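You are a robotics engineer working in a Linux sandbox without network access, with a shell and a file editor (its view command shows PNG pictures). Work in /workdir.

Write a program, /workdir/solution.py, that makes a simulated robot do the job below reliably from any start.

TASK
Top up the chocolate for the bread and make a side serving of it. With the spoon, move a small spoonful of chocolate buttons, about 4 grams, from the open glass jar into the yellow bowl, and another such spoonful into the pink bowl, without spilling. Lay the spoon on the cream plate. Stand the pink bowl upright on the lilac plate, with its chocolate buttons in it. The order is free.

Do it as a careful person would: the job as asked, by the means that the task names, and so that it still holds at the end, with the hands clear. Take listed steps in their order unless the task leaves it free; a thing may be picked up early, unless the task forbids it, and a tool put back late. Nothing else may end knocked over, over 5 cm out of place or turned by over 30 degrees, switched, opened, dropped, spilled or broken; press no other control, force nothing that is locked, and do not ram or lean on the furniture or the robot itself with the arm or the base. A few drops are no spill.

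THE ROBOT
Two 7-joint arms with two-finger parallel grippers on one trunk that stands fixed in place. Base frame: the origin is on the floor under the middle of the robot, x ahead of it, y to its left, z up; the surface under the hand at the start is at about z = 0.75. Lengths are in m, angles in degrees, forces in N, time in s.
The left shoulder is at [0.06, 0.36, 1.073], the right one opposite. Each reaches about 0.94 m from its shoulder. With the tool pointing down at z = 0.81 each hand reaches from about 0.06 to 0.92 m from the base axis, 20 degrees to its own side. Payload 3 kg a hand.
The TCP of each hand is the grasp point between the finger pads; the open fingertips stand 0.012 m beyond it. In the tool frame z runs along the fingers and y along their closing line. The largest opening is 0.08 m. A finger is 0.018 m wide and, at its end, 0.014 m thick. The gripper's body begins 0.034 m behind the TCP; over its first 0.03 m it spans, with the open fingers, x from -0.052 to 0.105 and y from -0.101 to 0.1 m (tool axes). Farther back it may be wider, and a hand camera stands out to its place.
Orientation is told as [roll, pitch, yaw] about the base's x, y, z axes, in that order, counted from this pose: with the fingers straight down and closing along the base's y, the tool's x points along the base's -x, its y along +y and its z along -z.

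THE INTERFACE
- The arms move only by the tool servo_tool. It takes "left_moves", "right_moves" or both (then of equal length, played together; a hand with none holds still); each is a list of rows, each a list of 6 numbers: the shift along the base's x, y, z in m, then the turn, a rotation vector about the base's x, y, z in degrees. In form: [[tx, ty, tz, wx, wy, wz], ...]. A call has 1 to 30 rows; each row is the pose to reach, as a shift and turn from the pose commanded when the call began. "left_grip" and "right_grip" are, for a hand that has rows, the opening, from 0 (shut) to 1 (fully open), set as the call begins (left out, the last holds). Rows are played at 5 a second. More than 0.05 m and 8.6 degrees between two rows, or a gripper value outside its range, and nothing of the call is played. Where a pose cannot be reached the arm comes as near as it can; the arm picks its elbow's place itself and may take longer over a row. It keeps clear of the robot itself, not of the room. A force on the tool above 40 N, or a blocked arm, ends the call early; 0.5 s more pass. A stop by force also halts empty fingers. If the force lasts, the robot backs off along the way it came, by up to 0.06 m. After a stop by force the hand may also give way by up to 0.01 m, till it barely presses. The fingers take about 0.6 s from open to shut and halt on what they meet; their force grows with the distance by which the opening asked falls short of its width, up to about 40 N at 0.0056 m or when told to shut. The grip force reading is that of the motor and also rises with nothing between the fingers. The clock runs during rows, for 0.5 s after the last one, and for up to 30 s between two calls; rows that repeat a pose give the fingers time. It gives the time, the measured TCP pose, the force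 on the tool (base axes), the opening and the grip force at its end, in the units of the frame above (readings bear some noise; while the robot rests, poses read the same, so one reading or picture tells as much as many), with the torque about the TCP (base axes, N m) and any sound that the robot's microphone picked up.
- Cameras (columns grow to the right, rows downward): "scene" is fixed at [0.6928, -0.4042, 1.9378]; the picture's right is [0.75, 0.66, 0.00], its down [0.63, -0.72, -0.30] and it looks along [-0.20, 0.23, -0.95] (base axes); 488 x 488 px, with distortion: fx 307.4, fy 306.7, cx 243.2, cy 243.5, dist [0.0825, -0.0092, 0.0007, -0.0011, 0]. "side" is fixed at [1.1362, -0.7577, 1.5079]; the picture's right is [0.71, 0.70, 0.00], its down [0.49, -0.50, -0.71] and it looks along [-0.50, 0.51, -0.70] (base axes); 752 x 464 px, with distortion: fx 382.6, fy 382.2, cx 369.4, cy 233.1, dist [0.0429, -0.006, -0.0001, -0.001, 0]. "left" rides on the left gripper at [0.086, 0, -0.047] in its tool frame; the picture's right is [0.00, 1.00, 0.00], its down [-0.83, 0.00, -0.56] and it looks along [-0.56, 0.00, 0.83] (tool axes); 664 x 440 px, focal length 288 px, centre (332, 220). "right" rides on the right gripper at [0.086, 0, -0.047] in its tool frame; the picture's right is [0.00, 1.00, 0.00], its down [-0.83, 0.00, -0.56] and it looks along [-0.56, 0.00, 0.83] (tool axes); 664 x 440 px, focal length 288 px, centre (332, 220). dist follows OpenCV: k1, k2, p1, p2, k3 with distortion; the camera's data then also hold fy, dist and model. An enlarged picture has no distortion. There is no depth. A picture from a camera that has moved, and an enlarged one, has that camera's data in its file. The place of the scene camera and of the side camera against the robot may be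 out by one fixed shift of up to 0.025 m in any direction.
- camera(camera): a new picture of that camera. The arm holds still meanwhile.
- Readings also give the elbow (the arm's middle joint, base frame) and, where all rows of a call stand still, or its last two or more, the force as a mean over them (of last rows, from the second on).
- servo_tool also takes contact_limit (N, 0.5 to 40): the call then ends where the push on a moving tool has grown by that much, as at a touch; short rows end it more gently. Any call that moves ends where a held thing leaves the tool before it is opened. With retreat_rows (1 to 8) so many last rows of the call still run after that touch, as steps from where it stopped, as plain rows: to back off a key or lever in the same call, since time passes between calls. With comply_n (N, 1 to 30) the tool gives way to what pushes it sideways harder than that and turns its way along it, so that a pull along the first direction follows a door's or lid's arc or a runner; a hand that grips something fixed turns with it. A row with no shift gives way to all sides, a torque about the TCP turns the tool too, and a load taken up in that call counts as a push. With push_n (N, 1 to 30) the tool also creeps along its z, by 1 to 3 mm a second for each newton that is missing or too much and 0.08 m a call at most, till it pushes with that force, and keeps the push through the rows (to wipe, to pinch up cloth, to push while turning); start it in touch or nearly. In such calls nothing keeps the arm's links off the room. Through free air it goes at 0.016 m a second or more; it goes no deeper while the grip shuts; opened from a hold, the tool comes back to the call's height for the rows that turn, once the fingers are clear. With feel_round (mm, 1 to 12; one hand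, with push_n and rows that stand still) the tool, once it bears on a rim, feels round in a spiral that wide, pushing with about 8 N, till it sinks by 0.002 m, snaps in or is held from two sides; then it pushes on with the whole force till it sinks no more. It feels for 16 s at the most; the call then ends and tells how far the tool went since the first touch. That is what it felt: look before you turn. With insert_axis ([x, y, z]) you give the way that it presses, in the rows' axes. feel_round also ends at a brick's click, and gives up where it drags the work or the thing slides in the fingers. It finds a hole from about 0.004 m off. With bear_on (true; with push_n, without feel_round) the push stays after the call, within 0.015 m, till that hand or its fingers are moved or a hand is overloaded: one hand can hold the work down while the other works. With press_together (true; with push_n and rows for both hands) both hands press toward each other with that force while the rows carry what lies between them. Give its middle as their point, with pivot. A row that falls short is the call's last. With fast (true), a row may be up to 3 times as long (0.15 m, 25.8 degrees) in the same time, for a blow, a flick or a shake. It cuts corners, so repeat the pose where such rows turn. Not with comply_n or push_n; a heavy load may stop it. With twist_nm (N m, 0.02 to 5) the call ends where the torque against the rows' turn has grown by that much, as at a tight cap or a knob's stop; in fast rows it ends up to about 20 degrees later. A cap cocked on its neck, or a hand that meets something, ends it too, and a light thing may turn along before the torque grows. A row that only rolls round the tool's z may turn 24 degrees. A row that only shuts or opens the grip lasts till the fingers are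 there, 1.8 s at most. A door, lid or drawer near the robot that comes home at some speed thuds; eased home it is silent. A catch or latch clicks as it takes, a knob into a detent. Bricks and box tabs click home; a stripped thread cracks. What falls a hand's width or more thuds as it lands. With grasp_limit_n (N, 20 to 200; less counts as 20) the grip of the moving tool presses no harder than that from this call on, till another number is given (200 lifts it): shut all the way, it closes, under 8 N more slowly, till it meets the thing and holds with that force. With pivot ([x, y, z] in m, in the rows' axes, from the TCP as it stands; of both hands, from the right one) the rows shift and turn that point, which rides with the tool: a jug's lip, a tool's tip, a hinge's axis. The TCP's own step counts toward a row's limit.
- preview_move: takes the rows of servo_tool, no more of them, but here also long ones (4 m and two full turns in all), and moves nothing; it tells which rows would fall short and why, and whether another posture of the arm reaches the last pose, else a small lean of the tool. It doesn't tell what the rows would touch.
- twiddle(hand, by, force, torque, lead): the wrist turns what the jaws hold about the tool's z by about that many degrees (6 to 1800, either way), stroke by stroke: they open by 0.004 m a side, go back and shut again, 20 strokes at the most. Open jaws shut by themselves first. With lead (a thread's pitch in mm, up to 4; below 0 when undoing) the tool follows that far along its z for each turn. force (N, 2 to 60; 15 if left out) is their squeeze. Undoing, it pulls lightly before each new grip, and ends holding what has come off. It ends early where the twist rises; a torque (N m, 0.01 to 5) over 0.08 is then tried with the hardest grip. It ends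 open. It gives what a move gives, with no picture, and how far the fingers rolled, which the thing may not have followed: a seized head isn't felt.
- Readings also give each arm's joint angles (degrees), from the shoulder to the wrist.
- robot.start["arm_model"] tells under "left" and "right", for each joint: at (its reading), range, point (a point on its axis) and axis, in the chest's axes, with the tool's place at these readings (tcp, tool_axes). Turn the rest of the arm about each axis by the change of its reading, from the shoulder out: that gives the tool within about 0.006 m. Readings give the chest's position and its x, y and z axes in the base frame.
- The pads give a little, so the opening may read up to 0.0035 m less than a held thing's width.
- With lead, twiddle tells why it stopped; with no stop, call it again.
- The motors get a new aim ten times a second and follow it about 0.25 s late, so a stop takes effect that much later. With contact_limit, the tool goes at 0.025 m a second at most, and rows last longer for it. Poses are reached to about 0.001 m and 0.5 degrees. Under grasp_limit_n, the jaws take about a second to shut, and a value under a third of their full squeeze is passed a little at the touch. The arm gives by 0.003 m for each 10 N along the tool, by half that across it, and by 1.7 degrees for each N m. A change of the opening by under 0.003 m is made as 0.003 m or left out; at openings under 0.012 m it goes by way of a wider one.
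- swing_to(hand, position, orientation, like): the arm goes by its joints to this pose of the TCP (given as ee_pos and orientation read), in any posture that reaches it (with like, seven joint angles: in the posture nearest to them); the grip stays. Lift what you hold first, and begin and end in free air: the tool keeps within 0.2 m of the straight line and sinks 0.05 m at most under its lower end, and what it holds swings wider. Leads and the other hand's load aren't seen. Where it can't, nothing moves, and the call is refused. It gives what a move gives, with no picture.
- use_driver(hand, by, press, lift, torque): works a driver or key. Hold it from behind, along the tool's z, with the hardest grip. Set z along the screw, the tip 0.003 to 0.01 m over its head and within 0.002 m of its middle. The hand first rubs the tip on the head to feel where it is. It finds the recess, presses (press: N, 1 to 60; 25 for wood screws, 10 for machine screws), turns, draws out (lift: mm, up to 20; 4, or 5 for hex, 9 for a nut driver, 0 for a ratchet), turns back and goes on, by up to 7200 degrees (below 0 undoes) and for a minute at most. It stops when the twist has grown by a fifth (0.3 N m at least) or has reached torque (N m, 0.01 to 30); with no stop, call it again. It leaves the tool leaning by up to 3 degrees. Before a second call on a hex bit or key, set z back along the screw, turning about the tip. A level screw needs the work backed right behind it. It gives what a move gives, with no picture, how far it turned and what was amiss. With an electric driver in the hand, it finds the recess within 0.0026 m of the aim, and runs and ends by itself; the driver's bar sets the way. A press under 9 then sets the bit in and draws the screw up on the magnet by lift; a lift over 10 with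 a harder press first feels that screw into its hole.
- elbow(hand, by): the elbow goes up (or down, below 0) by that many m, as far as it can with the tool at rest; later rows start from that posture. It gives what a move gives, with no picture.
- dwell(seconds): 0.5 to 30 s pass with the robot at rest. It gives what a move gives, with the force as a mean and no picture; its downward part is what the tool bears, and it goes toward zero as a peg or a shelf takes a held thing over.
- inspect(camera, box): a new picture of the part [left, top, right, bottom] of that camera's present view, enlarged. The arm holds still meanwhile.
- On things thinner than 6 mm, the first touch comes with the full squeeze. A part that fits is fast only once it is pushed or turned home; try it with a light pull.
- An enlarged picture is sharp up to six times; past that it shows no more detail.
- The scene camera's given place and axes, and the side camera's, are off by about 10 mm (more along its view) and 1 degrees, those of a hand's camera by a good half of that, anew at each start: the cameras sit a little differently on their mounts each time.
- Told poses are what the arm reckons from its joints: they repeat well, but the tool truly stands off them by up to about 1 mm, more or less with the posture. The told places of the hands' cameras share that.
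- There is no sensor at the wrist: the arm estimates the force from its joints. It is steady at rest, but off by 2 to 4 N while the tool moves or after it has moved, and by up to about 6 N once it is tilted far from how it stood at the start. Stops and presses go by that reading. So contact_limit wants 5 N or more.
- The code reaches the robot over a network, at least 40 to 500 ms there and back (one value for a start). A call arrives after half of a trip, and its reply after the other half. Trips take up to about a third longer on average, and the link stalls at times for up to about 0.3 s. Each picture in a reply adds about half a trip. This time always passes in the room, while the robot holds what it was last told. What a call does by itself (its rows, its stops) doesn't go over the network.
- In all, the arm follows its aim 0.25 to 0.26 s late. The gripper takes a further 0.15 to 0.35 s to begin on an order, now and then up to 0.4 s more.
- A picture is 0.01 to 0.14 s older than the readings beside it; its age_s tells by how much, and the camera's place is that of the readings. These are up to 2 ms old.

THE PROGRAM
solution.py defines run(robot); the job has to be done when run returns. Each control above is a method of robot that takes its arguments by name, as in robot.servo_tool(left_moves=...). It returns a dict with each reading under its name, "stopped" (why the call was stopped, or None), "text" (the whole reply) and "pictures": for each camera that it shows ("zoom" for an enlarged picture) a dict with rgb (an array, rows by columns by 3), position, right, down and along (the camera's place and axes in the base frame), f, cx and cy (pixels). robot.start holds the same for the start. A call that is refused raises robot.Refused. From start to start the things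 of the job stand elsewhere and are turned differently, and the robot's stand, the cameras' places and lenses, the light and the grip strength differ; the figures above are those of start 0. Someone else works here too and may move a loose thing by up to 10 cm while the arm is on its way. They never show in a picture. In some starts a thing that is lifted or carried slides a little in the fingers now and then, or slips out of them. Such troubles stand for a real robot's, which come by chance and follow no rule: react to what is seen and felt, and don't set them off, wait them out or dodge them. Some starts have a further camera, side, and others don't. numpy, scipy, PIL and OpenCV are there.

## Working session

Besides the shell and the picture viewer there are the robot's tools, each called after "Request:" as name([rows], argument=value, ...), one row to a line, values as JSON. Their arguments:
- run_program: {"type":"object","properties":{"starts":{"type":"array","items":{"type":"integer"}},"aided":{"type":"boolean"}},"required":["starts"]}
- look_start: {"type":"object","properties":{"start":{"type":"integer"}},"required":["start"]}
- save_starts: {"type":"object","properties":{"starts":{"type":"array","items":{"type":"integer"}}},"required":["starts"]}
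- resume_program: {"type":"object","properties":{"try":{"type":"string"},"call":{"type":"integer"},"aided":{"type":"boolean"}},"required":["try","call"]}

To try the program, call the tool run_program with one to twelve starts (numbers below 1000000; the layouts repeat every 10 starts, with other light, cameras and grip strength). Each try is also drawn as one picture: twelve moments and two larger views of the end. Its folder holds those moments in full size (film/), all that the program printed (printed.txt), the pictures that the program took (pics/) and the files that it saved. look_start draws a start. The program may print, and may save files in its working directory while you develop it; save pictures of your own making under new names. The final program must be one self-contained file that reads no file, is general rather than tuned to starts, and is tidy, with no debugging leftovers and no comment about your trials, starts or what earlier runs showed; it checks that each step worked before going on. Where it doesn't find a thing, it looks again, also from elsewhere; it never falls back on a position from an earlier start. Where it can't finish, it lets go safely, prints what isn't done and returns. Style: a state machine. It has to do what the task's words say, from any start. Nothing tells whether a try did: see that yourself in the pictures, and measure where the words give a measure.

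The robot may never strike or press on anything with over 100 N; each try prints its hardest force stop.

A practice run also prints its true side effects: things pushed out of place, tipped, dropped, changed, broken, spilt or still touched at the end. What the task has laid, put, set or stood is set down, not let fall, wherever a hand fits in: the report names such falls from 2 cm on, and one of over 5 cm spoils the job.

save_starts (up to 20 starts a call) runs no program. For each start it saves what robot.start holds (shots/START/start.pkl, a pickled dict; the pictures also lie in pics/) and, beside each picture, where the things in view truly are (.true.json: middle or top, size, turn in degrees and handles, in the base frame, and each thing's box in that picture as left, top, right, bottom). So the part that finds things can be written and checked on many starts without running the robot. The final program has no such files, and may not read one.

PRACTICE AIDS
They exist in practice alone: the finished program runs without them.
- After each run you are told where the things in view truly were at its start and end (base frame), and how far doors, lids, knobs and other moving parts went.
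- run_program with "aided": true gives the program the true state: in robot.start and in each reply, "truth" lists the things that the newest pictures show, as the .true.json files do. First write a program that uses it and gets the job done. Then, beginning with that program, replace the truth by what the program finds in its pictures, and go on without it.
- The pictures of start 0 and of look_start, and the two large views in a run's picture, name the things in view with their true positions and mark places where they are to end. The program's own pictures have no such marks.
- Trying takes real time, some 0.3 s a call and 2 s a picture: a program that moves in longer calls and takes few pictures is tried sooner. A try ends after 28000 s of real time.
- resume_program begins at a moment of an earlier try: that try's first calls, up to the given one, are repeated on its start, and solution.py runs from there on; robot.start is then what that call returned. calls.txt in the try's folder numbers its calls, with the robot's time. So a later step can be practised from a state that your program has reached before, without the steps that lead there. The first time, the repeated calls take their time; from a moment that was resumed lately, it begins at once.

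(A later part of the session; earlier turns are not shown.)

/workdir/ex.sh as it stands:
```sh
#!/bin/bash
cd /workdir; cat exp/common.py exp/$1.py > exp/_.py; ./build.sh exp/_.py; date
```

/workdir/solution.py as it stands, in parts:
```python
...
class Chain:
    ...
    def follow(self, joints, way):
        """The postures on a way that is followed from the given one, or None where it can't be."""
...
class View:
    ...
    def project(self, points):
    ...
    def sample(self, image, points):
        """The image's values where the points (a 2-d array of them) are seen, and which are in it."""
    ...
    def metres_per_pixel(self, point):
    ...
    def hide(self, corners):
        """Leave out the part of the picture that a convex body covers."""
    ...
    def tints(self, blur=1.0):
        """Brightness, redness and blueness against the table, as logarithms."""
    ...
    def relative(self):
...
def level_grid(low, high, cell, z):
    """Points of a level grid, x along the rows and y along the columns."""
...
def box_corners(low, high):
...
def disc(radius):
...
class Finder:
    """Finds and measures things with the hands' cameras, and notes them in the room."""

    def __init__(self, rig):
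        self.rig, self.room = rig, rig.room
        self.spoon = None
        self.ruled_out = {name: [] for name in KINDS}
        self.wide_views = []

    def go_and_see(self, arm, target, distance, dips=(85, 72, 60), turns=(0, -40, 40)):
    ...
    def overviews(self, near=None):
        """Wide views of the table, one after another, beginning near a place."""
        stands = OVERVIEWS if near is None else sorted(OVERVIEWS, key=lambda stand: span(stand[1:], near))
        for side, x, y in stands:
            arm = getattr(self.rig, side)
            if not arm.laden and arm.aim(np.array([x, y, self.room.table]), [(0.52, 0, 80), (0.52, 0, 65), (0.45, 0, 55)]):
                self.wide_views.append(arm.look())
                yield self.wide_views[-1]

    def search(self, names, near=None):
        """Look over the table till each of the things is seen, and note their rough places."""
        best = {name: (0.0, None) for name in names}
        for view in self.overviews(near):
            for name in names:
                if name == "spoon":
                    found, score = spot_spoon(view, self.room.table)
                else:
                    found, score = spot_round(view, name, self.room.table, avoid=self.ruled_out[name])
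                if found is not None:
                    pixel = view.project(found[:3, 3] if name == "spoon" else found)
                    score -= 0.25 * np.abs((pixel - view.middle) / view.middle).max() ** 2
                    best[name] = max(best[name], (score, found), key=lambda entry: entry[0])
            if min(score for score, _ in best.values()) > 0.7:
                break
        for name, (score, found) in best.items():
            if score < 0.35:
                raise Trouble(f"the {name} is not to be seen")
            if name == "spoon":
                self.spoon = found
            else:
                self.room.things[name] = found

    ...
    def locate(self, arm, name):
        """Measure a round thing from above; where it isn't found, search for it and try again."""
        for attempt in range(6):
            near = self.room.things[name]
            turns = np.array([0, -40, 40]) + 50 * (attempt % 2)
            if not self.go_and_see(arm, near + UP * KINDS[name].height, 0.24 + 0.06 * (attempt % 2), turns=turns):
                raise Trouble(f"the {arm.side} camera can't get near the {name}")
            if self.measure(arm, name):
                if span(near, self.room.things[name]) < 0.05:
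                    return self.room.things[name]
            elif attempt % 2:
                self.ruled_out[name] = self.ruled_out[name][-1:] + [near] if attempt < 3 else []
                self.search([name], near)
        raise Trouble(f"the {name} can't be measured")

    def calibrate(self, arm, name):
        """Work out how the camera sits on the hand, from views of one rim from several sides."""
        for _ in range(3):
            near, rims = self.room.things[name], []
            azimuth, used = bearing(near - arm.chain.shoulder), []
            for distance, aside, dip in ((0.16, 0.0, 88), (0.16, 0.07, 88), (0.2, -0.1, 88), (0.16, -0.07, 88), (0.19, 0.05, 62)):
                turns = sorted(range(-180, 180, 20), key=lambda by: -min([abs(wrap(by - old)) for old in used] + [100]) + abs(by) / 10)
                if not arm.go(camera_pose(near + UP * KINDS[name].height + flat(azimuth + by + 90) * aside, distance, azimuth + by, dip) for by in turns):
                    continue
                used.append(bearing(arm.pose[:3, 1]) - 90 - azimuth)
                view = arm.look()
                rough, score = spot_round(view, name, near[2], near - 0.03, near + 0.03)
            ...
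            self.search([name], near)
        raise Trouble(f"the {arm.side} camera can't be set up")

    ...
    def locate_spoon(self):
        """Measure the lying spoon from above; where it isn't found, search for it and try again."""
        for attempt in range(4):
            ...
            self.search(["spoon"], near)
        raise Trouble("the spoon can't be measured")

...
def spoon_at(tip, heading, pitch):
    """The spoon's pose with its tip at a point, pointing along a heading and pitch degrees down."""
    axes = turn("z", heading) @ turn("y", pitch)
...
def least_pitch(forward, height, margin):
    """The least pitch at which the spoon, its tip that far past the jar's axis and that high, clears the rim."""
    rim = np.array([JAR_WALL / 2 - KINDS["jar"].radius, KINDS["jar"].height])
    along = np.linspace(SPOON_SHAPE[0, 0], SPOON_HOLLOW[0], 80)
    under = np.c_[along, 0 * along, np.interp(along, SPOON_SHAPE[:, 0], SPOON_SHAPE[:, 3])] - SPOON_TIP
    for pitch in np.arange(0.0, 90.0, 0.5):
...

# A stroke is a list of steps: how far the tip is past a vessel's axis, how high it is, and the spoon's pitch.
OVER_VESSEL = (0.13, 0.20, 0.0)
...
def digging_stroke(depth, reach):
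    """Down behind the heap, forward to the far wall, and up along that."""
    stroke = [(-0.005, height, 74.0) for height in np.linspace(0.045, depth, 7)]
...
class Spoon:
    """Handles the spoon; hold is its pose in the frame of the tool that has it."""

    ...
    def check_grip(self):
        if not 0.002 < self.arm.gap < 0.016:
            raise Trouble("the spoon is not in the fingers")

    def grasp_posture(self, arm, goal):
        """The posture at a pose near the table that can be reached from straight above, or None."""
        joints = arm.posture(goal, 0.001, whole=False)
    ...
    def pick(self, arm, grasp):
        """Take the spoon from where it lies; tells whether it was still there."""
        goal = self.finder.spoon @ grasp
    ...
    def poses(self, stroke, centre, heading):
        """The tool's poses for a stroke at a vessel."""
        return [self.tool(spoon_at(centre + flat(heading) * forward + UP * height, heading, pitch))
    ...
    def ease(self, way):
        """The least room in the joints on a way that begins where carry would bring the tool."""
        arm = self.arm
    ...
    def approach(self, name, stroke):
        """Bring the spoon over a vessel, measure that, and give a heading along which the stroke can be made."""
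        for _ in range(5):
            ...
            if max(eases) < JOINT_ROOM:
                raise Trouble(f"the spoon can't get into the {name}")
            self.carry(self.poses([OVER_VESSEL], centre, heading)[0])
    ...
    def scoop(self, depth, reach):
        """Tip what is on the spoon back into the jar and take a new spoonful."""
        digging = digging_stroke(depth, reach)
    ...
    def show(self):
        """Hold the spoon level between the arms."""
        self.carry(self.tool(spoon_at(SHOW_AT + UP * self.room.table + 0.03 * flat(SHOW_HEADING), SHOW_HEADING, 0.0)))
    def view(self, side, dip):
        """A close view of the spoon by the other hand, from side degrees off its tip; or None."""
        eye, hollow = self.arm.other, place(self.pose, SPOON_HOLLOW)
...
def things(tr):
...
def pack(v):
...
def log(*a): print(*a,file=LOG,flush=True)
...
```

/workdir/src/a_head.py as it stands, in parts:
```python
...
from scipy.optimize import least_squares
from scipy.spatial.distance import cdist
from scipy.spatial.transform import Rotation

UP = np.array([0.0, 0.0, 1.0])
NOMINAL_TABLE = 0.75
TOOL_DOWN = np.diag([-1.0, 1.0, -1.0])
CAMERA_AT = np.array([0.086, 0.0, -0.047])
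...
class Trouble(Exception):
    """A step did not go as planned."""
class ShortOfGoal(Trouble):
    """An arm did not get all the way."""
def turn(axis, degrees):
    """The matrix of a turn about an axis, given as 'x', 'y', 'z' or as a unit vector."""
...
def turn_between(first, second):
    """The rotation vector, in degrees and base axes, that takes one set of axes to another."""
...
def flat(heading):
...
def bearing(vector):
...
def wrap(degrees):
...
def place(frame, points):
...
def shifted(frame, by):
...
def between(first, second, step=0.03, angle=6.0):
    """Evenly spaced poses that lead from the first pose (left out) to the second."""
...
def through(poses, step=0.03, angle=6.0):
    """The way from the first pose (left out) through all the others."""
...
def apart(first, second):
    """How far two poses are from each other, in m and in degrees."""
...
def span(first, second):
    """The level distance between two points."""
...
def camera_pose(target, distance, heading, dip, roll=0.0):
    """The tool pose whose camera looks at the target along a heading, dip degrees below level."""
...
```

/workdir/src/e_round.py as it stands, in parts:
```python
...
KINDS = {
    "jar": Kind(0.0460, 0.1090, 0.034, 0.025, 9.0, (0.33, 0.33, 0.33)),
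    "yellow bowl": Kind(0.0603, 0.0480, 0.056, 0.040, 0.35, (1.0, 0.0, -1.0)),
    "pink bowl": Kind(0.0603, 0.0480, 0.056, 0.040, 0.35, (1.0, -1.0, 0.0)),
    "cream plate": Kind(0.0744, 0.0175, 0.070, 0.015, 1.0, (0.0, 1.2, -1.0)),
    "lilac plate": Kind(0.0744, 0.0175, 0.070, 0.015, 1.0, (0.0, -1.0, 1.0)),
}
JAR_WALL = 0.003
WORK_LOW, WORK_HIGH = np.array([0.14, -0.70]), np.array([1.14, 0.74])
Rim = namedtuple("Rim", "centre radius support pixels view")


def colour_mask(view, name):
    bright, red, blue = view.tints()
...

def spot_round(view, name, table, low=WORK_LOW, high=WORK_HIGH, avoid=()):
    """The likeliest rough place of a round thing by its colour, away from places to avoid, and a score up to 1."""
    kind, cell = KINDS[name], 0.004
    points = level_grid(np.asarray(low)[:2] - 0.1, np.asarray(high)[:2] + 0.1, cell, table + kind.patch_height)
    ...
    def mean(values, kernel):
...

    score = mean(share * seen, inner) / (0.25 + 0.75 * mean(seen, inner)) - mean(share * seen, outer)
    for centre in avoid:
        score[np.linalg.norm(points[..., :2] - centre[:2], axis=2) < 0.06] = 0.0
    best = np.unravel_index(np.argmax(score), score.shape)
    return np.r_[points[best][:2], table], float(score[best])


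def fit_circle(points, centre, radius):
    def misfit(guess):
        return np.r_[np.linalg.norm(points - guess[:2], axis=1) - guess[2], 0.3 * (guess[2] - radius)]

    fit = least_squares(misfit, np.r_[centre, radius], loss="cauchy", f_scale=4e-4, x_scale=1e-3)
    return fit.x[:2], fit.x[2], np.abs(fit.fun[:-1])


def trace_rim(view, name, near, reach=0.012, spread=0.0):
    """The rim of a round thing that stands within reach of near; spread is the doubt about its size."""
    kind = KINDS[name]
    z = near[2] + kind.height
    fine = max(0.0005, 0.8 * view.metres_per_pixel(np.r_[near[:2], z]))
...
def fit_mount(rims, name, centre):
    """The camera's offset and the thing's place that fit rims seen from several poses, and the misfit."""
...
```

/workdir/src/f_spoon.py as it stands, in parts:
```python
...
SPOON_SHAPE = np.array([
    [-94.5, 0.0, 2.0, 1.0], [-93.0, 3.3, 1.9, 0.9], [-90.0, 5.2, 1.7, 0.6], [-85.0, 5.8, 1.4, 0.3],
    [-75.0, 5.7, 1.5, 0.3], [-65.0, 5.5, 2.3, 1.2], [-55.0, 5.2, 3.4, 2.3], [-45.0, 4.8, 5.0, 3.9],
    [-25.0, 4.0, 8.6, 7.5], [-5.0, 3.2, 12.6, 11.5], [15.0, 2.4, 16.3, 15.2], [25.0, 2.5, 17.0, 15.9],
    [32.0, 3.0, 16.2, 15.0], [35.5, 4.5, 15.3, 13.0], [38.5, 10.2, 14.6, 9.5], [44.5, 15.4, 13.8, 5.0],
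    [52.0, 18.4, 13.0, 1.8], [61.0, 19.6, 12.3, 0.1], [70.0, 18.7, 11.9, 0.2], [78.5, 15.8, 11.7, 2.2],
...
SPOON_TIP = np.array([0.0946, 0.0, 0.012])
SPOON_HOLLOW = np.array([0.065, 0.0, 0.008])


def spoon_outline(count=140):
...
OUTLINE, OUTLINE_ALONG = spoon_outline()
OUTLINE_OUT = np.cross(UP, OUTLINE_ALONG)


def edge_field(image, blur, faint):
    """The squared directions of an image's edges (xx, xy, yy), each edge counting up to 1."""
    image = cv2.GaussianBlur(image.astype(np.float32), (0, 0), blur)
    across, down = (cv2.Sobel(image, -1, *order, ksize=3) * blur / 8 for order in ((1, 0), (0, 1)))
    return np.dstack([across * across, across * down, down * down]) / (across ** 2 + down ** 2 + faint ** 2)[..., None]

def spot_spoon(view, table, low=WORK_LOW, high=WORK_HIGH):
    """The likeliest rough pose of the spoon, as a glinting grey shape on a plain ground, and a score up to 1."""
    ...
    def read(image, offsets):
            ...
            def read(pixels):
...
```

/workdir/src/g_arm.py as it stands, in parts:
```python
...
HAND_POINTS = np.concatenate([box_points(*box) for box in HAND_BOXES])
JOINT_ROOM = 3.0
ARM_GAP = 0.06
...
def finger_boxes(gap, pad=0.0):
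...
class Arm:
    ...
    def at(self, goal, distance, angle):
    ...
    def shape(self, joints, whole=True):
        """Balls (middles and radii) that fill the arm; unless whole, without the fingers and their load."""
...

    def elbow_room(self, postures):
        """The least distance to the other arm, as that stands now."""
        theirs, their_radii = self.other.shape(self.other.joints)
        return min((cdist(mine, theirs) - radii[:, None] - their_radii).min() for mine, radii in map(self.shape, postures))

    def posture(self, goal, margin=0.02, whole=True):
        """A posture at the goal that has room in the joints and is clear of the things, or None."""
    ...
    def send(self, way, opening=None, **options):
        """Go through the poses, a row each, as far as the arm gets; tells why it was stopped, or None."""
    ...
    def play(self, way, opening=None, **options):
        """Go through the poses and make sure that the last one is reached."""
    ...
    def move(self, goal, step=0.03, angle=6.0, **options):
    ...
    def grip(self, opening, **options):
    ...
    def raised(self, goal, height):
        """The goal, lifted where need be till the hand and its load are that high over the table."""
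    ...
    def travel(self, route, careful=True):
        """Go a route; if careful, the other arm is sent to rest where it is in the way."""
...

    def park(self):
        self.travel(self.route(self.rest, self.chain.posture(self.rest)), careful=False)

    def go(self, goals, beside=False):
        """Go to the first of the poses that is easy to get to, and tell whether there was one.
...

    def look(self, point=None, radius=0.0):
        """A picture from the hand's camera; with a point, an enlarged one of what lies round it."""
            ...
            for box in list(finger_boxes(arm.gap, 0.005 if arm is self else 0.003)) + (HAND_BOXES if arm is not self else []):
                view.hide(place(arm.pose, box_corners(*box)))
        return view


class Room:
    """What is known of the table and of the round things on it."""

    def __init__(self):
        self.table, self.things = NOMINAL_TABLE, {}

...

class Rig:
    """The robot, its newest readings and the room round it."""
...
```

View /workdir/v/a.png

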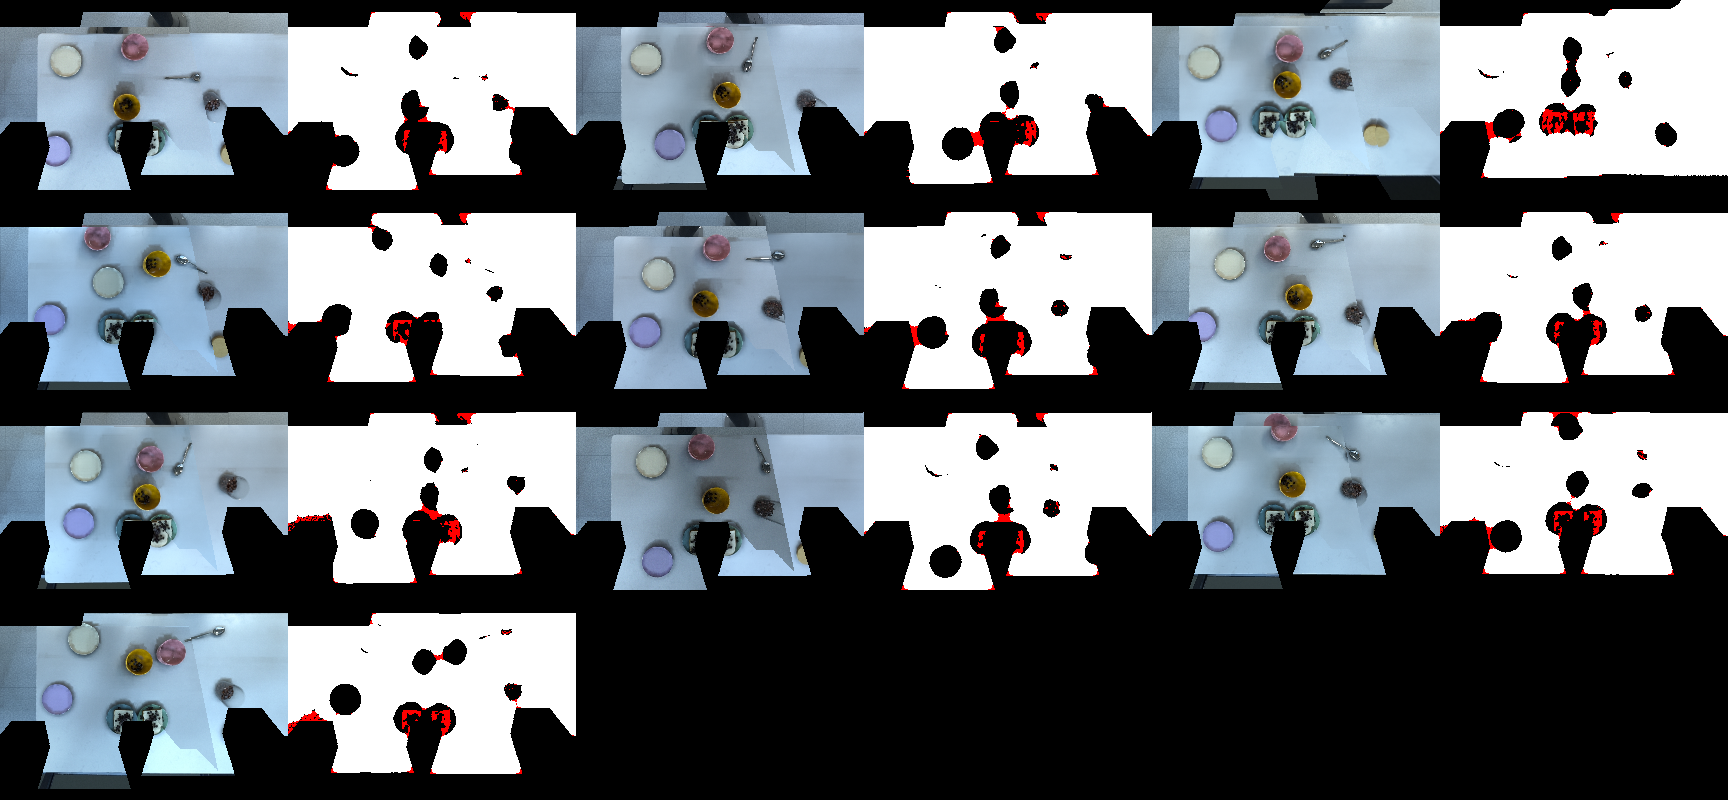

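```bash
cd /workdir && cp -r src src_v1 && python3 - <<'E'
import re
def sub(path, old, new, count=1):
    s=open(path).read(); assert s.count(old)>=1, (path, old); open(path,'w').write(s.replace(old,new,count))
# ---- round things
sub('src/e_round.py','''def spot_round(view, name, table, low=WORK_LOW, high=WORK_HIGH, avoid=()):
    """The likeliest rough place of a round thing by its colour, away from places to avoid, and a score up to 1."""
''','''def round_scores(view, name, table, low, high):
    """Places on a grid, a score up to 1 for a round thing's colours there, and how much of it would be seen."""
''')
sub('src/e_round.py','''    score = mean(share * seen, inner) / (0.25 + 0.75 * mean(seen, inner)) - mean(share * seen, outer)
    for centre in avoid:
        score[np.linalg.norm(points[..., :2] - centre[:2], axis=2) < 0.06] = 0.0
    best = np.unravel_index(np.argmax(score), score.shape)
    return np.r_[points[best][:2], table], float(score[best])
''','''    score = mean(share * seen, inner) / (0.25 + 0.75 * mean(seen, inner)) - mean(share * seen, outer)
    return points.reshape(-1, 3) - UP * kind.patch_height, score.ravel(), mean(seen, inner).ravel()


def spot_round(view, name, table, low=WORK_LOW, high=WORK_HIGH, avoid=()):
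    """The likeliest rough place of a round thing by its colour, away from places to avoid, and its score."""
    places, scores, _ = round_scores(view, name, table, low, high)
    for centre in avoid:
        scores[np.linalg.norm(places - centre, axis=1) < 0.06] = 0.0
    return places[scores.argmax()], float(scores.max())


def has_moved(view, name, centre):
    """Whether a view, which may show only a part of the place, speaks against a round thing standing there."""
    places, scores, seen = round_scores(view, name, centre[2], centre - 0.04, centre + 0.04)
    near = np.linalg.norm(places - centre, axis=1) < 0.012
    most = seen[near].mean() / (0.25 + 0.75 * seen[near].mean())
    return scores.max() > scores[near].max() + 0.15 or (most > 0.3 and scores[near].max() < 0.2 * most)
''')
sub('src/e_round.py','''JAR_WALL = 0.003
''','''JAR_WALL = 0.003
PLATE_FLOOR = 0.0105
# The upper side of the dishes: distances from the axis, and the heights there.
SECTIONS = {"plate": ([0.055, 0.071, 0.0744], [PLATE_FLOOR, 0.019, 0.018]),
            "bowl": ([0.025, 0.045, 0.057, 0.0603], [0.005, 0.018, 0.05, 0.05])}
''')
sub('src/f_spoon.py','''SPOON_HOLLOW = np.array([0.065, 0.0, 0.008])
''','''SPOON_HOLLOW = np.array([0.065, 0.0, 0.008])
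SPOON_BALANCE = 0.015
''')
sub('src/f_spoon.py','''OUTLINE_OUT = np.cross(UP, OUTLINE_ALONG)
''','''OUTLINE_OUT = np.cross(UP, OUTLINE_ALONG)
SPOON_POINTS = OUTLINE[::6]


def spoon_section(along):
    """The spoon's half width, the height of its edge and that of its underside at places along it."""
    return [np.interp(along, SPOON_SHAPE[:, 0], SPOON_SHAPE[:, k]) for k in (1, 2, 3)]
''')
sub('src/a_head.py','from scipy.spatial.distance import cdist\n','from scipy.spatial import Delaunay\nfrom scipy.spatial.distance import cdist\n')
# ---- arm
s=open('src/g_arm.py').read()
s=s[:s.index('class Room:')]+'''GROUND_CELL = 0.005
GROUND = level_grid(WORK_LOW, WORK_HIGH, GROUND_CELL, NOMINAL_TABLE)
CLUTTER_HEIGHT = 0.038


class Room:
    """What is known of the table, the round things on it, the spoon while it lies, and where the table is bare."""

    def __init__(self):
        self.table, self.things, self.spoon = NOMINAL_TABLE, {}, None
        self.bare = np.zeros(GROUND.shape[:2], bool)
        self.to_clutter = np.zeros(GROUND.shape[:2])

    def note_ground(self, view):
        """Note where a view shows the table, or one of the known things on it."""
        bright, red, blue = view.tints()
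        plain = (np.abs(red - 0.03) < 0.12) & (np.abs(blue + 0.05) < 0.14) & (bright > -0.75)
        share, seen = view.sample(plain.astype(np.float32), GROUND)
        self.bare |= seen & (share > 0.9) & (np.linalg.norm(GROUND - view.at, axis=2) < 2.2 * (view.at[2] - self.table))
        known = [(centre, KINDS[name].radius + 0.02) for name, centre in self.things.items()]
        if self.spoon is not None:
            known += [(point, 0.02) for point in place(self.spoon, SPOON_POINTS)]
        for centre, radius in known:
            self.bare |= np.linalg.norm(GROUND[..., :2] - centre[:2], axis=2) < radius
        self.to_clutter = GROUND_CELL * ndimage.distance_transform_edt(ndimage.binary_opening(self.bare, disc(5)))

    def clearance(self, points, radii=0.0, but=()):
        """The least distance of balls to the table and to what is on it, leaving out the things named."""
        gaps = points[:, 2] - self.table
        cells = (points[:, :2] - WORK_LOW).T / GROUND_CELL
        out = ndimage.map_coordinates(self.to_clutter, cells, order=0, mode="nearest") - GROUND_CELL
        bodies = [(out, gaps - CLUTTER_HEIGHT)]
        for name, centre in self.things.items():
            if name not in but:
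                bodies.append((np.linalg.norm(points[:, :2] - centre[:2], axis=1) - KINDS[name].radius - 0.0015,
                               points[:, 2] - centre[2] - KINDS[name].height - 0.0015))
        for out, over in bodies:
            outside = np.hypot(np.maximum(out, 0), np.maximum(over, 0))
            gaps = np.minimum(gaps, outside + np.minimum(np.maximum(out, over), 0))
        if self.spoon is not None and "spoon" not in but:
            gaps = np.minimum(gaps, cdist(points, place(self.spoon, SPOON_POINTS)).min(axis=1) - 0.008)
        return float((gaps - radii).min())

    def on_table(self, points):
        """Whether all points are surely over the table, as they lie between things that stand on it."""
        rims = [centre + KINDS[name].patch * flat(angle) for name, centre in self.things.items() for angle in range(0, 360, 45)]
        return np.all(Delaunay(np.array(rims)[:, :2]).find_simplex(points[..., :2]) >= 0, axis=-1)

    def lying(self, middle, heading):
        """The spoon's pose flat on the table."""
        return pose(np.r_[middle[:2], self.table], turn("z", heading))

    def resting(self, middle, heading):
        """The pose in which the spoon comes to rest at a place, on the table or the dishes that stand there."""
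        along = np.linspace(-0.09, 0.092, 92)
        heights = np.full(len(along), self.table)
        for name, centre in self.things.items():
            if name != "jar":
                radii = np.linalg.norm((middle + np.outer(along, flat(heading)) - centre)[:, :2], axis=1)
                heights = np.maximum(heights, centre[2] + np.interp(radii, *SECTIONS[name.split()[1]], right=-1.0))
        pitches = np.arange(-30.0, 30.1, 0.25)
        slopes = np.tan(np.radians(pitches))
        lifts = (heights - spoon_section(along)[2] + np.outer(slopes, along)).max(axis=1)
        best = np.argmin(lifts - slopes * SPOON_BALANCE)
        return pose(np.r_[middle[:2], lifts[best]], turn("z", heading) @ turn("y", pitches[best]))


'''+s[s.index('class Rig:'):]
open('src/g_arm.py','w').write(s)
sub('src/g_arm.py','''    def elbow_room(self, postures):
        """The least distance to the other arm, as that stands now."""
        theirs, their_radii = self.other.shape(self.other.joints)
        return''','''    def elbow_room(self, postures, their_posture=None):
        """The least distance to the other arm, in the posture given or as it stands now."""
        theirs, their_radii = self.other.shape(self.other.joints if their_posture is None else their_posture)
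        return''')
sub('src/g_arm.py','''    def park(self):
        self.travel(''','''    def park(self):
        if self.laden:
            raise ShortOfGoal(f"the {self.side} arm is in the way")
        self.travel(''')
s=open('src/g_arm.py').read()
a,b=s.index('    def go(self'),s.index('    def look(self')
s=s[:a]+'''    def go(self, goals, beside=()):
        """Go to the first of the poses that is easy to get to, and tell whether there was one.

        beside holds postures that the other arm has or will have; it then stays where it is.
        """
        beside = list(beside) + [self.other.joints] * self.other.laden
        for goal in goals:
            joints = self.posture(goal, 0.03)
            if joints is None or self.chain.room(joints) < 10:
                continue
            if any(self.elbow_room([joints], theirs) < ARM_GAP + 0.01 for theirs in beside):
                continue
            route = self.route(goal, joints)
            if route and not (beside and self.elbow_room(route.postures) < ARM_GAP):
                try:
                    self.travel(route, careful=not beside)
                    return True
                except ShortOfGoal:
                    continue
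        return False

    def aim(self, target, sights, beside=()):
        """Point the camera at a target by the first of the sights (distance, heading, dip) that can be had."""
        return self.go((camera_pose(target, *sight, roll) for sight in sights for roll in (0, -60, 60, -120, 120, 180)),
                       beside)

    def hover(self, goal, joints, over):
        """Go to a pose from which a straight way leads to the goal, to be reached in the given posture."""
        self.travel(self.route(over, self.chain.follow(joints, between(goal, over))[-1]))

'''+s[b:]
open('src/g_arm.py','w').write(s)
sub('src/g_arm.py','''                view.hide(place(arm.pose, box_corners(*box)))
        return view
''','''                view.hide(place(arm.pose, box_corners(*box)))
        view.hide(place(self.pose, self.load))
        if point is None:
            for middle, radius in zip(*self.other.shape(self.other.joints)):
                if radius:
                    view.hide(middle + 0.8 * radius * box_corners([-1] * 3, [1] * 3))
            self.rig.room.note_ground(view)
        return view
''')
E
cat > src/h_count.py <<'E'


BUTTON_RADIUS = 0.005


def chocolate(view):
    """How much each pixel looks like a button itself; its mirror images in steel are darker and richer."""
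    red, green, blue = np.moveaxis(np.log(cv2.GaussianBlur(view.relative(), (0, 0), 1.0) + 0.02), -1, 0)
    warmth = red - blue
    brown = np.clip((warmth - 0.15) / 0.1, 0, 1) * np.clip((red - green - 0.1) / 0.08, 0, 1)
    return (brown * np.clip((1.08 - warmth) / 0.15, 0, 1) * (red > -2.0) * (green < -0.45)).astype(np.float32)


def button_places():
    """Where the middle of a button on the spoon may be, and how unlikely each place is."""
    x, y, over = np.mgrid[38:98, -20:21, 2:16] / 1000
    width, edge, under = spoon_section(x)
    inside = np.abs(y) < width + 0.002
    z = under + (edge - under) * np.minimum((y / (width + 1e-4)) ** 2, 1) + over
    return np.c_[x[inside], y[inside], z[inside]], 0.002 * (1000 * over[inside] - 6) ** 2


def find_buttons(views, spoon):
    """The middles of the buttons on the spoon: discs are laid out till they explain the chocolate in all views."""
    places, unlikely = button_places()
    cell, layers = 0.0004, []
    button = disc(0.86 * BUTTON_RADIUS / cell).astype(np.float32)
    for view in views:
        shrink = view.metres_per_pixel(place(spoon, SPOON_HOLLOW)) / cell
        mask = cv2.resize(chocolate(view), None, fx=shrink, fy=shrink, interpolation=cv2.INTER_AREA)
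        mask = cv2.morphologyEx(cv2.morphologyEx(mask, cv2.MORPH_OPEN, disc(2.3)), cv2.MORPH_CLOSE, disc(2.3))
        spots = np.round((view.project(place(spoon, places)) + 0.5) * shrink - 0.5).astype(int)
        layers.append((mask, np.clip(spots, 0, np.array(mask.shape[::-1]) - 1)))

    def best_beside(others):
        gain = -unlikely
        for mask, spots in layers:
            unexplained = mask.copy()
            for other in others:
                cv2.circle(unexplained, spots[other].tolist(), round(1.04 * BUTTON_RADIUS / cell), 0.0, -1)
            worth = cv2.filter2D(unexplained - 0.6 * (1 - mask), -1, button / button.sum())
            gain = gain + worth[spots[:, 1], spots[:, 0]] / len(layers)
        if others:
            gain[cdist(places, places[others]).min(axis=1) < 1.3 * BUTTON_RADIUS] = -1.0
        return int(gain.argmax()), float(gain.max())

    found = []
    while len(found) < 12:
        new, gain = best_beside(found)
        if gain < 0.03:
            break
        found.append(new)
        for k in range(len(found)):
            found[k] = best_beside(found[:k] + found[k + 1:])[0]
    return places[found]
E
cat > src/i_find.py <<'E'


OVERVIEWS = [("left", 0.55, 0.24), ("right", 0.62, -0.28), ("right", 0.80, -0.35), ("left", 0.72, 0.35),
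             ("left", 0.50, 0.00), ("right", 0.42, -0.25), ("left", 0.40, 0.40), ("right", 0.72, -0.02)]
SPOON_ON_TABLE = (0.005, 0.005, 0.0005, 1.0, 0.5, 3.0)


class Finder:
    """Finds and measures things with the hands' cameras, and notes them in the room."""

    def __init__(self, rig):
        self.rig, self.room = rig, rig.room
        self.ruled_out = {name: [] for name in KINDS}

    def go_and_see(self, target, distance, aside=0.0):
        """Bring a free hand's camera over a point; gives the arm that got there, or None."""
        for arm in sorted((self.rig.left, self.rig.right), key=lambda arm: span(arm.chain.shoulder, target)):
            azimuth = bearing(target - arm.chain.shoulder) + aside
            if not arm.laden and arm.aim(target, [(distance, azimuth + by, dip) for dip in (85, 72, 60) for by in (0, -40, 40)]):
                return arm
        return None

    def overviews(self, near=None):
        """Wide views of the table, one after another, beginning near a place."""
        stands = OVERVIEWS if near is None else sorted(OVERVIEWS, key=lambda stand: span(stand[1:], near))
        for side, x, y in stands:
            arm = getattr(self.rig, side)
            if not arm.laden and arm.aim(np.array([x, y, self.room.table]), [(0.52, 0, 80), (0.52, 0, 65), (0.45, 0, 55)]):
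                yield arm.look()

    def search(self, names, near=None):
        """Look over the table till each of the things is seen, and note their rough places."""
        best = {name: (0.0, None) for name in names}
        for view in self.overviews(near):
            for name in names:
                if name == "spoon":
                    found, score = spot_spoon(view, self.room.table)
                else:
                    found, score = spot_round(view, name, self.room.table, avoid=self.ruled_out[name])
                if found is not None:
                    pixel = view.project(found[:3, 3] if name == "spoon" else found)
                    score -= 0.25 * np.abs((pixel - view.middle) / view.middle).max() ** 2
                    best[name] = max(best[name], (score, found), key=lambda entry: entry[0])
            if min(score for score, _ in best.values()) > 0.7:
                break
        for name, (score, found) in best.items():
            if score < 0.35:
                raise Trouble(f"the {name} is not to be seen")
            if name == "spoon":
                self.room.spoon = found
            else:
                self.room.things[name] = found

    def measure(self, arm, name):
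        """Measure a round thing's rim from where the camera is now, note its place, and tell whether that worked."""
        view, near = arm.look(), self.room.things[name]
        rough, score = spot_round(view, name, near[2], near - 0.06, near + 0.06, self.ruled_out[name])
        if score < 0.35:
            return False
        rims = [trace_rim(view, name, rough, 0.016)]
        if rims[0].support < 0.6 and span(near, rough) < 0.03:
            rims.append(trace_rim(view, name, near, 0.006))
        rim = max(rims, key=lambda rim: rim.support)
        sure = rim.support > 0.3 and abs(rim.radius - KINDS[name].radius) < 0.003
        if sure or span(near, rough) > 0.03:
            self.room.things[name] = rim.centre if sure else rough
        return sure

    def locate(self, name):
        """Measure a round thing from above; where it isn't found, search for it and try again."""
        for attempt in range(6):
            near = self.room.things[name]
            arm = self.go_and_see(near + UP * KINDS[name].height, 0.24 + 0.06 * (attempt % 2), 50 * (attempt % 2))
            if arm and self.measure(arm, name):
                if span(near, self.room.things[name]) < 0.05:
                    return self.room.things[name]
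            elif attempt % 2:
                self.ruled_out[name] = [near] if attempt == 3 else []
                self.search([name], near)
        raise Trouble(f"the {name} can't be measured")

    def calibrate(self, arm, name):
        """Work out how the camera sits on the hand, from views of one rim from several sides."""
        for _ in range(3):
            near, rims = self.room.things[name], []
            azimuth, used = bearing(near - arm.chain.shoulder), []
            for distance, aside, dip in ((0.16, 0.0, 88), (0.16, 0.07, 88), (0.2, -0.1, 88), (0.16, -0.07, 88), (0.19, 0.05, 62)):
                turns = sorted(range(-180, 180, 20), key=lambda by: abs(by) / 10 - min([abs(wrap(by - old)) for old in used] + [100]))
                rim_middle = near + UP * KINDS[name].height
                if not arm.go(camera_pose(rim_middle + flat(azimuth + by + 90) * aside, distance, azimuth + by, dip) for by in turns):
                    continue
                used.append(bearing(arm.pose[:3, 1]) - 90 - azimuth)
                view = arm.look()
                rough, score = spot_round(view, name, near[2], near - 0.03, near + 0.03)
                rim = trace_rim(view, name, rough, 0.016, 0.004)
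                if score > 0.35 and rim.support > 0.3:
                    rims.append(rim)
                    near = rim.centre if len(rims) == 1 else near
            if len(rims) >= 3:
                mount, centre, misfit = fit_mount(rims, name, near)
                if misfit < 0.0012:
                    arm.mount, self.room.things[name] = mount, np.r_[centre[:2], self.room.table]
                    return
            self.ruled_out[name] = [] if rims else [near]
            self.search([name], near)
        raise Trouble(f"the {arm.side} camera can't be set up")

    def measure_spoon(self, arm):
        """Measure the lying spoon from where the camera is now, note its pose, and tell whether that worked."""
        room, near = self.room, self.room.spoon[:3, 3]
        rough, score = spot_spoon(arm.look(), room.table, near - 0.05, near + 0.05)
        guesses = [room.spoon] + [rough] * (score > 0.5)
        view, fits = arm.look(guesses[-1][:3, 3], 0.11), []
        for guess in guesses:
            for settle in (room.lying, room.resting):
                start = settle(guess[:3, 3], bearing(guess[:3, 0]))
                if settle == room.lying or start[2, 3] > room.table + 0.002:
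                    spoon, score = fit_spoon([view], start, SPOON_ON_TABLE)
                    fits.append((score, settle(spoon[:3, 3], bearing(spoon[:3, 0]))))
        score, spoon = max(fits, key=lambda fit: fit[0])
        if score > 0.14:
            room.spoon = spoon
        return score > 0.14

    def locate_spoon(self):
        """Measure the lying spoon from above; where it isn't found, search for it and try again."""
        for attempt in range(5):
            near = self.room.spoon[:3, 3]
            arm = self.go_and_see(near, 0.27 + 0.05 * (attempt % 2), 50 * (attempt % 2))
            if arm and self.measure_spoon(arm):
                return self.room.spoon
            self.search(["spoon"], near)
        raise Trouble("the spoon can't be measured")
E
cat > src/k_spoonwork.py <<'E'


FINGER_END = 0.012
SHOW_HEADING = -75.0
SHOW_PLACES = [(0.53, 0.07), (0.58, 0.14), (0.50, -0.02)]
Grasp = namedtuple("Grasp", "along flip")
SCOOPING_GRASP = Grasp(-0.035, 0)
ALL_GRASPS = [Grasp(along, flip) for along in (-0.035, -0.005, 0.061, -0.06) for flip in (0, 180)]


def grasp_pose(grasp):
    """The tool's pose in the spoon's frame."""
    height = max(FINGER_END + 0.0008, spoon_section(grasp.along)[1] + 0.005)
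    return pose([grasp.along, 0.0, height], turn("z", grasp.flip) @ TOOL_DOWN)


def spoon_at(tip, heading, pitch):
    """The spoon's pose with its tip at a point, pointing along a heading and pitch degrees down."""
    axes = turn("z", heading) @ turn("y", pitch)
    return pose(tip - axes @ SPOON_TIP, axes)


def least_pitch(forward, height, margin):
    """The least pitch at which the spoon, its tip that far past the jar's axis and that high, clears the rim."""
    rim = np.array([JAR_WALL / 2 - KINDS["jar"].radius, KINDS["jar"].height])
    along = np.linspace(SPOON_SHAPE[0, 0], SPOON_HOLLOW[0], 80)
    under = np.c_[along, 0 * along, spoon_section(along)[2]] - SPOON_TIP
    for pitch in np.arange(0.0, 90.0, 0.5):
        points = (under @ turn("y", pitch).T)[:, ::2] + [forward, height]
        if np.linalg.norm(np.maximum(points - rim, 0), axis=1).min() > margin:
            return pitch
    return 90.0


# A stroke is a list of steps: how far the tip is past a vessel's axis, how high it is, and the spoon's pitch.
OVER_VESSEL = (0.13, 0.20, 0.0)
TO_JAR = [(0.025, 0.15, 0.0), (0.02, 0.135, 4.0)]
INTO_JAR = [(0.015, 0.115, 15.0), (0.01, 0.09, 35.0), (0.005, 0.07, 52.0), (-0.005, 0.055, 74.0)]
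OUT_OF_JAR = [(0.035, 0.13, 5.0), (0.03, 0.14, -5.0), (0.03, 0.16, -18.0), (0.03, 0.16, -18.0), (0.03, 0.16, 0.0)]
TO_BOWL = [(0.025, 0.15, 0.0), (0.02, 0.08, 0.0)]
INTO_BOWL = [(0.015, 0.05, 12.0), (0.005, 0.03, 26.0)]


def digging_stroke(depth, reach):
    """Down behind the heap, forward to the far wall, and up along that."""
    stroke = [(-0.005, height, 74.0) for height in np.linspace(0.045, depth, 7)]
    stroke += [(forward, height, least_pitch(forward, height, 0.004) + 4)
               for forward, height in zip(np.linspace(-0.003, reach, 12), np.linspace(depth, depth + 0.002, 12))]
    return stroke + [(reach, height, least_pitch(reach, height, 0.012))
                     for height in np.linspace(depth + 0.005, 0.125, 18)]


def tipping_stroke(height, pitch):
    """Tip the spoon out low in a vessel, jog it, and bring it up again."""
    jog = [(0.0, height, pitch), (0.0, height, pitch), (0.0, height + 0.012, pitch)]
    return jog * 2 + [(0.0, height + 0.02, 72.0), (0.005, height + 0.06, 45.0), (0.025, 0.15, 0.0)]


class Spoon:
    """Handles the spoon; hold is its pose in the frame of the tool that has it."""

    def __init__(self, rig, finder):
        self.rig, self.room, self.finder = rig, rig.room, finder
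        self.arm, self.grasp, self.hold = None, None, None

    @property
    def pose(self):
        return self.arm.pose @ self.hold

    @property
    def gripped(self):
        width = 2 * spoon_section(self.grasp.along)[0]
        return max(0.002, width - 0.01) < self.arm.gap < width + 0.006

    def tool(self, spoon):
        return spoon @ np.linalg.inv(self.hold)

    def slippage(self):
        """How far the spoon has gone in the fingers: m along itself, degrees of roll, and degrees tip down."""
        slip = grasp_pose(self.grasp) @ self.hold
        roll, pitch, _ = turn_between(np.eye(3), slip[:3, :3])
        return place(slip, [self.grasp.along, 0.0, 0.007])[0] - self.grasp.along, roll, pitch

    def note_hold(self, hold):
        self.hold, self.arm.load = hold, place(hold, SPOON_POINTS - 0.004 * UP)

    def check_grip(self):
        if not self.gripped:
            raise Trouble("the spoon is not in the fingers")

    def let_go(self):
        """Open the fingers, note about where the spoon is left, and lift the hand clear."""
        arm, spoon = self.arm, self.pose
        arm.grip(arm.gap + 0.02)
        self.room.spoon = self.room.resting(spoon[:3, 3], bearing(spoon[:3, 0]))
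        self.arm, arm.load, arm.laden = None, np.zeros((0, 3)), False
        arm.send(between(arm.pose, arm.raised(arm.pose, 0.09), 0.015))
        arm.grip(0.08)

    def low_posture(self, arm, goal, room=JOINT_ROOM):
        """The posture at a pose near the table that can be reached from straight above, or None."""
        joints = arm.posture(goal, 0.001, whole=False)
        if joints is None or arm.ease(joints, between(goal, shifted(goal, 0.17 * UP)), 0.0) < room:
            return None
        return joints

    def can_take(self, arm, grasp, spoon, room=JOINT_ROOM):
        goal = spoon @ grasp_pose(grasp)
        return self.low_posture(arm, goal, room) is not None

    def pick(self, arm, grasp):
        """Take the spoon from where it lies; tells whether it was still there."""
        goal = self.room.spoon @ grasp_pose(grasp)
        arm.hover(goal, self.low_posture(arm, goal), shifted(goal, 0.07 * UP))
        if not self.finder.measure_spoon(arm):
            return False
        spoon = self.room.spoon
        moved, turned = apart(goal, spoon @ grasp_pose(grasp))
        if moved > 0.01 or turned > 6:
            return False
        goal = spoon @ grasp_pose(grasp)
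        arm.move(shifted(goal, 0.03 * UP), opening=2 * spoon_section(grasp.along)[0] + 0.026)
        arm.move(shifted(goal, 0.004 * UP), 0.008, contact_limit=8)
        if goal[2, 3] - self.room.table < FINGER_END + 0.002:
            arm.send(between(arm.pose, shifted(goal, -0.008 * UP), 0.0005), contact_limit=6)
            spoon = shifted(spoon, UP * (arm.pose[2, 3] - FINGER_END - spoon[2, 3]))
            goal = spoon @ grasp_pose(grasp)
            arm.send([shifted(goal, 0.002 * UP)])
        arm.send([goal])
        arm.grip(0.0)
        arm.grip(0.0)
        hold = np.linalg.inv(arm.pose) @ spoon
        hold[1, 3] = 0.0
        self.arm, self.grasp, self.room.spoon = arm, grasp, None
        self.note_hold(hold)
        self.check_grip()
        arm.move(shifted(arm.pose, 0.03 * UP), 0.006)
        arm.move(arm.raised(arm.pose, 0.15), 0.02)
        self.check_grip()
        return True

    def laying_pose(self, spoon):
        """The tool's pose from which the spoon is left in the given one; it leans to make up for some sagging."""
        grasp, lean = grasp_pose(self.grasp), np.clip(self.slippage()[2], 0.0, 12.0)
        return shifted(spoon @ pose(grasp[:3, 3], turn("y", -lean) @ grasp[:3, :3]), UP * (0.0015 + lean / 6000))

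    def lay(self, spoon, plate=None):
        """Bring the spoon down to a resting pose and let go; tells whether its plate, if any, was still there."""
        arm, goal = self.arm, self.laying_pose(spoon)
        arm.hover(goal, self.low_posture(arm, goal), shifted(goal, 0.09 * UP))
        self.check_grip()
        for height, step in ((0.045, 0.015), (0.006, 0.005), (0.0, 0.0008)):
            touched = arm.send(between(arm.pose, shifted(goal, height * UP), step), contact_limit=7)
            self.check_grip()
            if not arm.at(shifted(goal, height * UP), 0.008 if touched else 0.004, 3.0):
                raise Trouble("the spoon met something on its way down")
            if plate and height and has_moved(arm.look(), plate, self.room.things[plate]):
                arm.move(arm.raised(arm.pose, 0.15), 0.015)
                return False
        self.let_go()
        return True

    def place_on(self, plate, arm, grasp):
        """A resting pose on a plate to which an arm can bring the spoon by a grasp, or None."""
        centre, options = self.room.things[plate], []
        for heading in range(0, 360, 15):
            spoon = self.room.resting(centre - 0.02 * flat(heading), heading)
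            holding = arm is self.arm and grasp == self.grasp
            joints = self.low_posture(arm, self.laying_pose(spoon) if holding else spoon @ grasp_pose(grasp))
            free = self.room.clearance(place(spoon, SPOON_POINTS) + 0.01 * UP, but=(plate, "spoon"))
            if joints is not None and free > 0.015:
                options.append((min(arm.chain.room(joints), 15) + 500 * min(arm.clearance(joints, False), 0.03), heading, spoon))
        return max(options)[2] if options else None

    def free_place(self, takers):
        """A pose on bare table to lay the spoon in, where one of the takers (arm and grasp) gets it well; or None."""
        places = [self.room.lying(middle, heading) for heading in range(0, 360, 30)
                  for middle in level_grid(WORK_LOW, WORK_HIGH, 0.03, 0.0).reshape(-1, 3)]
        spots = np.array([place(spoon, SPOON_POINTS) for spoon in places])
        places = [spoon for spoon, sure in zip(places, self.room.on_table(spots)) if sure]
        places.sort(key=lambda spoon: max(span(spoon[:3, 3], arm.chain.shoulder) for arm in (self.arm, takers[0][0])) * 0.5
                    + span(spoon[:3, 3], self.pose[:3, 3]))
        for margin, room in ((0.035, 10.0), (0.02, 5.0)):
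            for spoon in places:
                goal = self.laying_pose(spoon)
                if (self.room.clearance(place(spoon, SPOON_POINTS) * [1, 1, 0] + UP * (self.room.table + margin + 0.001)) > margin
                        and self.room.clearance(place(goal, HAND_POINTS)) > margin - 0.015
                        and self.low_posture(self.arm, goal) is not None
                        and any(self.can_take(arm, grasp, spoon, room) for arm, grasp in takers)):
                    return spoon
        return None

    def poses(self, stroke, centre, heading):
        """The tool's poses for a stroke at a vessel."""
        return [self.tool(spoon_at(centre + flat(heading) * forward + UP * height, heading, pitch))
                for forward, height, pitch in stroke]

    def ease(self, way):
        """The least room in the joints on a way that begins where carry would bring the tool."""
        arm = self.arm
        joints, start = (arm.joints, arm.pose) if arm.laden else (arm.posture(way[0]), way[0])
        return -1.0 if joints is None else arm.ease(joints, through([start] + way, 0.04, 12.0), 0.001)

    def carry(self, goal):
        """Bring the tool to a pose; a laden spoon isn't tipped on the way."""
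        if self.arm.laden:
            self.arm.move(goal, 0.02, 5.0)
        else:
            self.arm.travel(self.arm.route(goal, self.arm.posture(goal)))
        self.check_grip()

    def withdraw(self):
        """Bring the spoon straight up out of whatever it is in, and level it there."""
        tip, heading = place(self.pose, SPOON_TIP), bearing(self.pose[:3, 1]) - 90
        rise = UP * max(0.0, self.room.table + 0.15 - tip[2])
        way = [self.arm.pose, shifted(self.arm.pose, rise), self.tool(spoon_at(tip + rise, heading, 0.0))]
        self.arm.send(through(way, 0.015, 4.0))

    def approach(self, name, stroke):
        """Bring the spoon over a vessel, measure that, and give a heading along which the stroke can be made."""
        for attempt in range(6):
            centre = self.room.things[name]
            headings, eases = sorted(range(-180, 180, 15), key=lambda heading: abs(wrap(heading - SHOW_HEADING))), []
            for heading in headings:
                eases.append(min(self.ease(self.poses([OVER_VESSEL] + stroke, centre, heading)), 15.0))
                if eases[-1] == 15.0:
                    break
            if max(eases) < JOINT_ROOM:
                raise Trouble(f"the spoon can't get into the {name}")
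            heading = headings[np.argmax(eases)]
            self.carry(self.poses([OVER_VESSEL], centre, heading)[0])
            found = self.finder.measure(self.arm, name)
            if span(centre, self.room.things[name]) < 0.015:
                if found:
                    return heading
                self.finder.search([name], centre)
        raise Trouble(f"the {name} can't be measured")

    def work(self, name, *stages):
        """Make a stroke at a vessel; between its stages the other hand's camera checks that the vessel is there."""
        arm, eye = self.arm, self.arm.other
        stroke = [step for stage in stages for step in stage]
        heading = self.approach(name, stroke[::2] + stroke[-1:])
        centre = self.room.things[name]
        postures = arm.chain.follow(arm.joints, through([arm.pose] + self.poses(stroke, centre, heading), 0.06, 20.0)) or []
        sights = [(distance, heading + 180 + side, dip) for distance, dip in ((0.3, 50), (0.38, 45), (0.45, 40))
                  for side in (60, -60, 30, -30, 90, -90, 0)]
        watching = eye.aim(centre + 0.03 * UP, sights, beside=[arm.joints] + postures[::3])
        arm.laden = True
        for stage in stages:
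            if watching and stage is not stages[0] and has_moved(eye.look(), name, centre):
                raise Trouble(f"the {name} has been moved")
            arm.play(through([arm.pose] + self.poses(stage, centre, heading), 0.02, 4.5))
            self.check_grip()

    def scoop(self, depth, reach):
        """Tip what is on the spoon back into the jar and take a new spoonful."""
        self.work("jar", TO_JAR, INTO_JAR + digging_stroke(depth, reach) + OUT_OF_JAR)

    def pour(self, name, pitch):
        """Tip what is on the spoon into a vessel."""
        if name == "jar":
            self.work(name, TO_JAR, INTO_JAR + tipping_stroke(0.055, pitch))
        else:
            self.work(name, TO_BOWL, INTO_BOWL, [(0.0, 0.028, 45.0)] + tipping_stroke(0.028, pitch))

    def show(self):
        """Hold the spoon level between the arms."""
        goals = [self.tool(spoon_at([x, y, self.room.table + 0.17] + 0.03 * flat(heading), heading, 0.0))
                 for x, y in SHOW_PLACES for heading in SHOW_HEADING + np.array([0, -25, 25])]
        goal = next((goal for goal in goals if self.ease([goal]) > JOINT_ROOM), None)
        if goal is None:
            raise Trouble("the spoon can't be held up to the camera")
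        self.carry(goal)

    def view(self, side, dip):
        """A close view of the spoon by the other hand, from side degrees off its tip; or None."""
        eye, heading = self.arm.other, bearing(self.pose[:3, 0]) + 180 + side
        sights = [(distance, heading + by, dip - lower) for lower, by in ((0, 0), (5, 0), (5, -0.25 * side), (10, 0))
                  for distance in (0.28, 0.34)]
        if not eye.aim(place(self.pose, SPOON_HOLLOW), sights, beside=[self.arm.joints]):
            return None
        return eye.look(place(self.pose, [0.045, 0.0, 0.01]), 0.05)

    def inspect(self):
        """Measure how the spoon sits in the fingers and count the buttons on it; None where it isn't made out."""
        for spread in (1.0, 2.5, 2.5):
            self.show()
            views = [view for view in (self.view(*sight) for sight in ((-65, 62), (0, 72), (65, 62))) if view]
            self.check_grip()
            if len(views) < 2:
                raise Trouble("the spoon can't be looked at")
            spoon, score = fit_spoon(views, self.pose, spread * np.array([0.003, 0.001, 0.002, 2.0, 5.0, 1.0]),
                                     np.array([-0.04, 0.0, 0.005]), OUTLINE[:, 0] > -0.02)
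            if score > 0.2:
                moved = span(place(spoon, SPOON_TIP), place(self.pose, SPOON_TIP)) + abs(spoon[2, 0]) * 0.13
                self.note_hold(np.linalg.inv(self.arm.pose) @ spoon)
                if moved < 0.025:
                    count = len(find_buttons(views, spoon))
                    self.arm.laden = count > 0
                    return count
        return None
E
cat > src/m_bowl.py <<'E'


BOWL_POINTS = np.array([radius * flat(angle) + UP * height for angle in range(0, 360, 20)
                        for radius, height in ((0.024, 0.0), (0.042, 0.008), (0.055, 0.025), (0.062, 0.051))])


def rim_grasp(azimuth, flip):
    """The tool's pose, from the bowl's foot, with the fingers along both sides of its wall."""
    spin = turn("z", azimuth)
    return pose(spin @ [0.055, 0.0, 0.035], spin @ turn("y", 15.5) @ turn("z", 90 + flip) @ TOOL_DOWN)


class Bowl:
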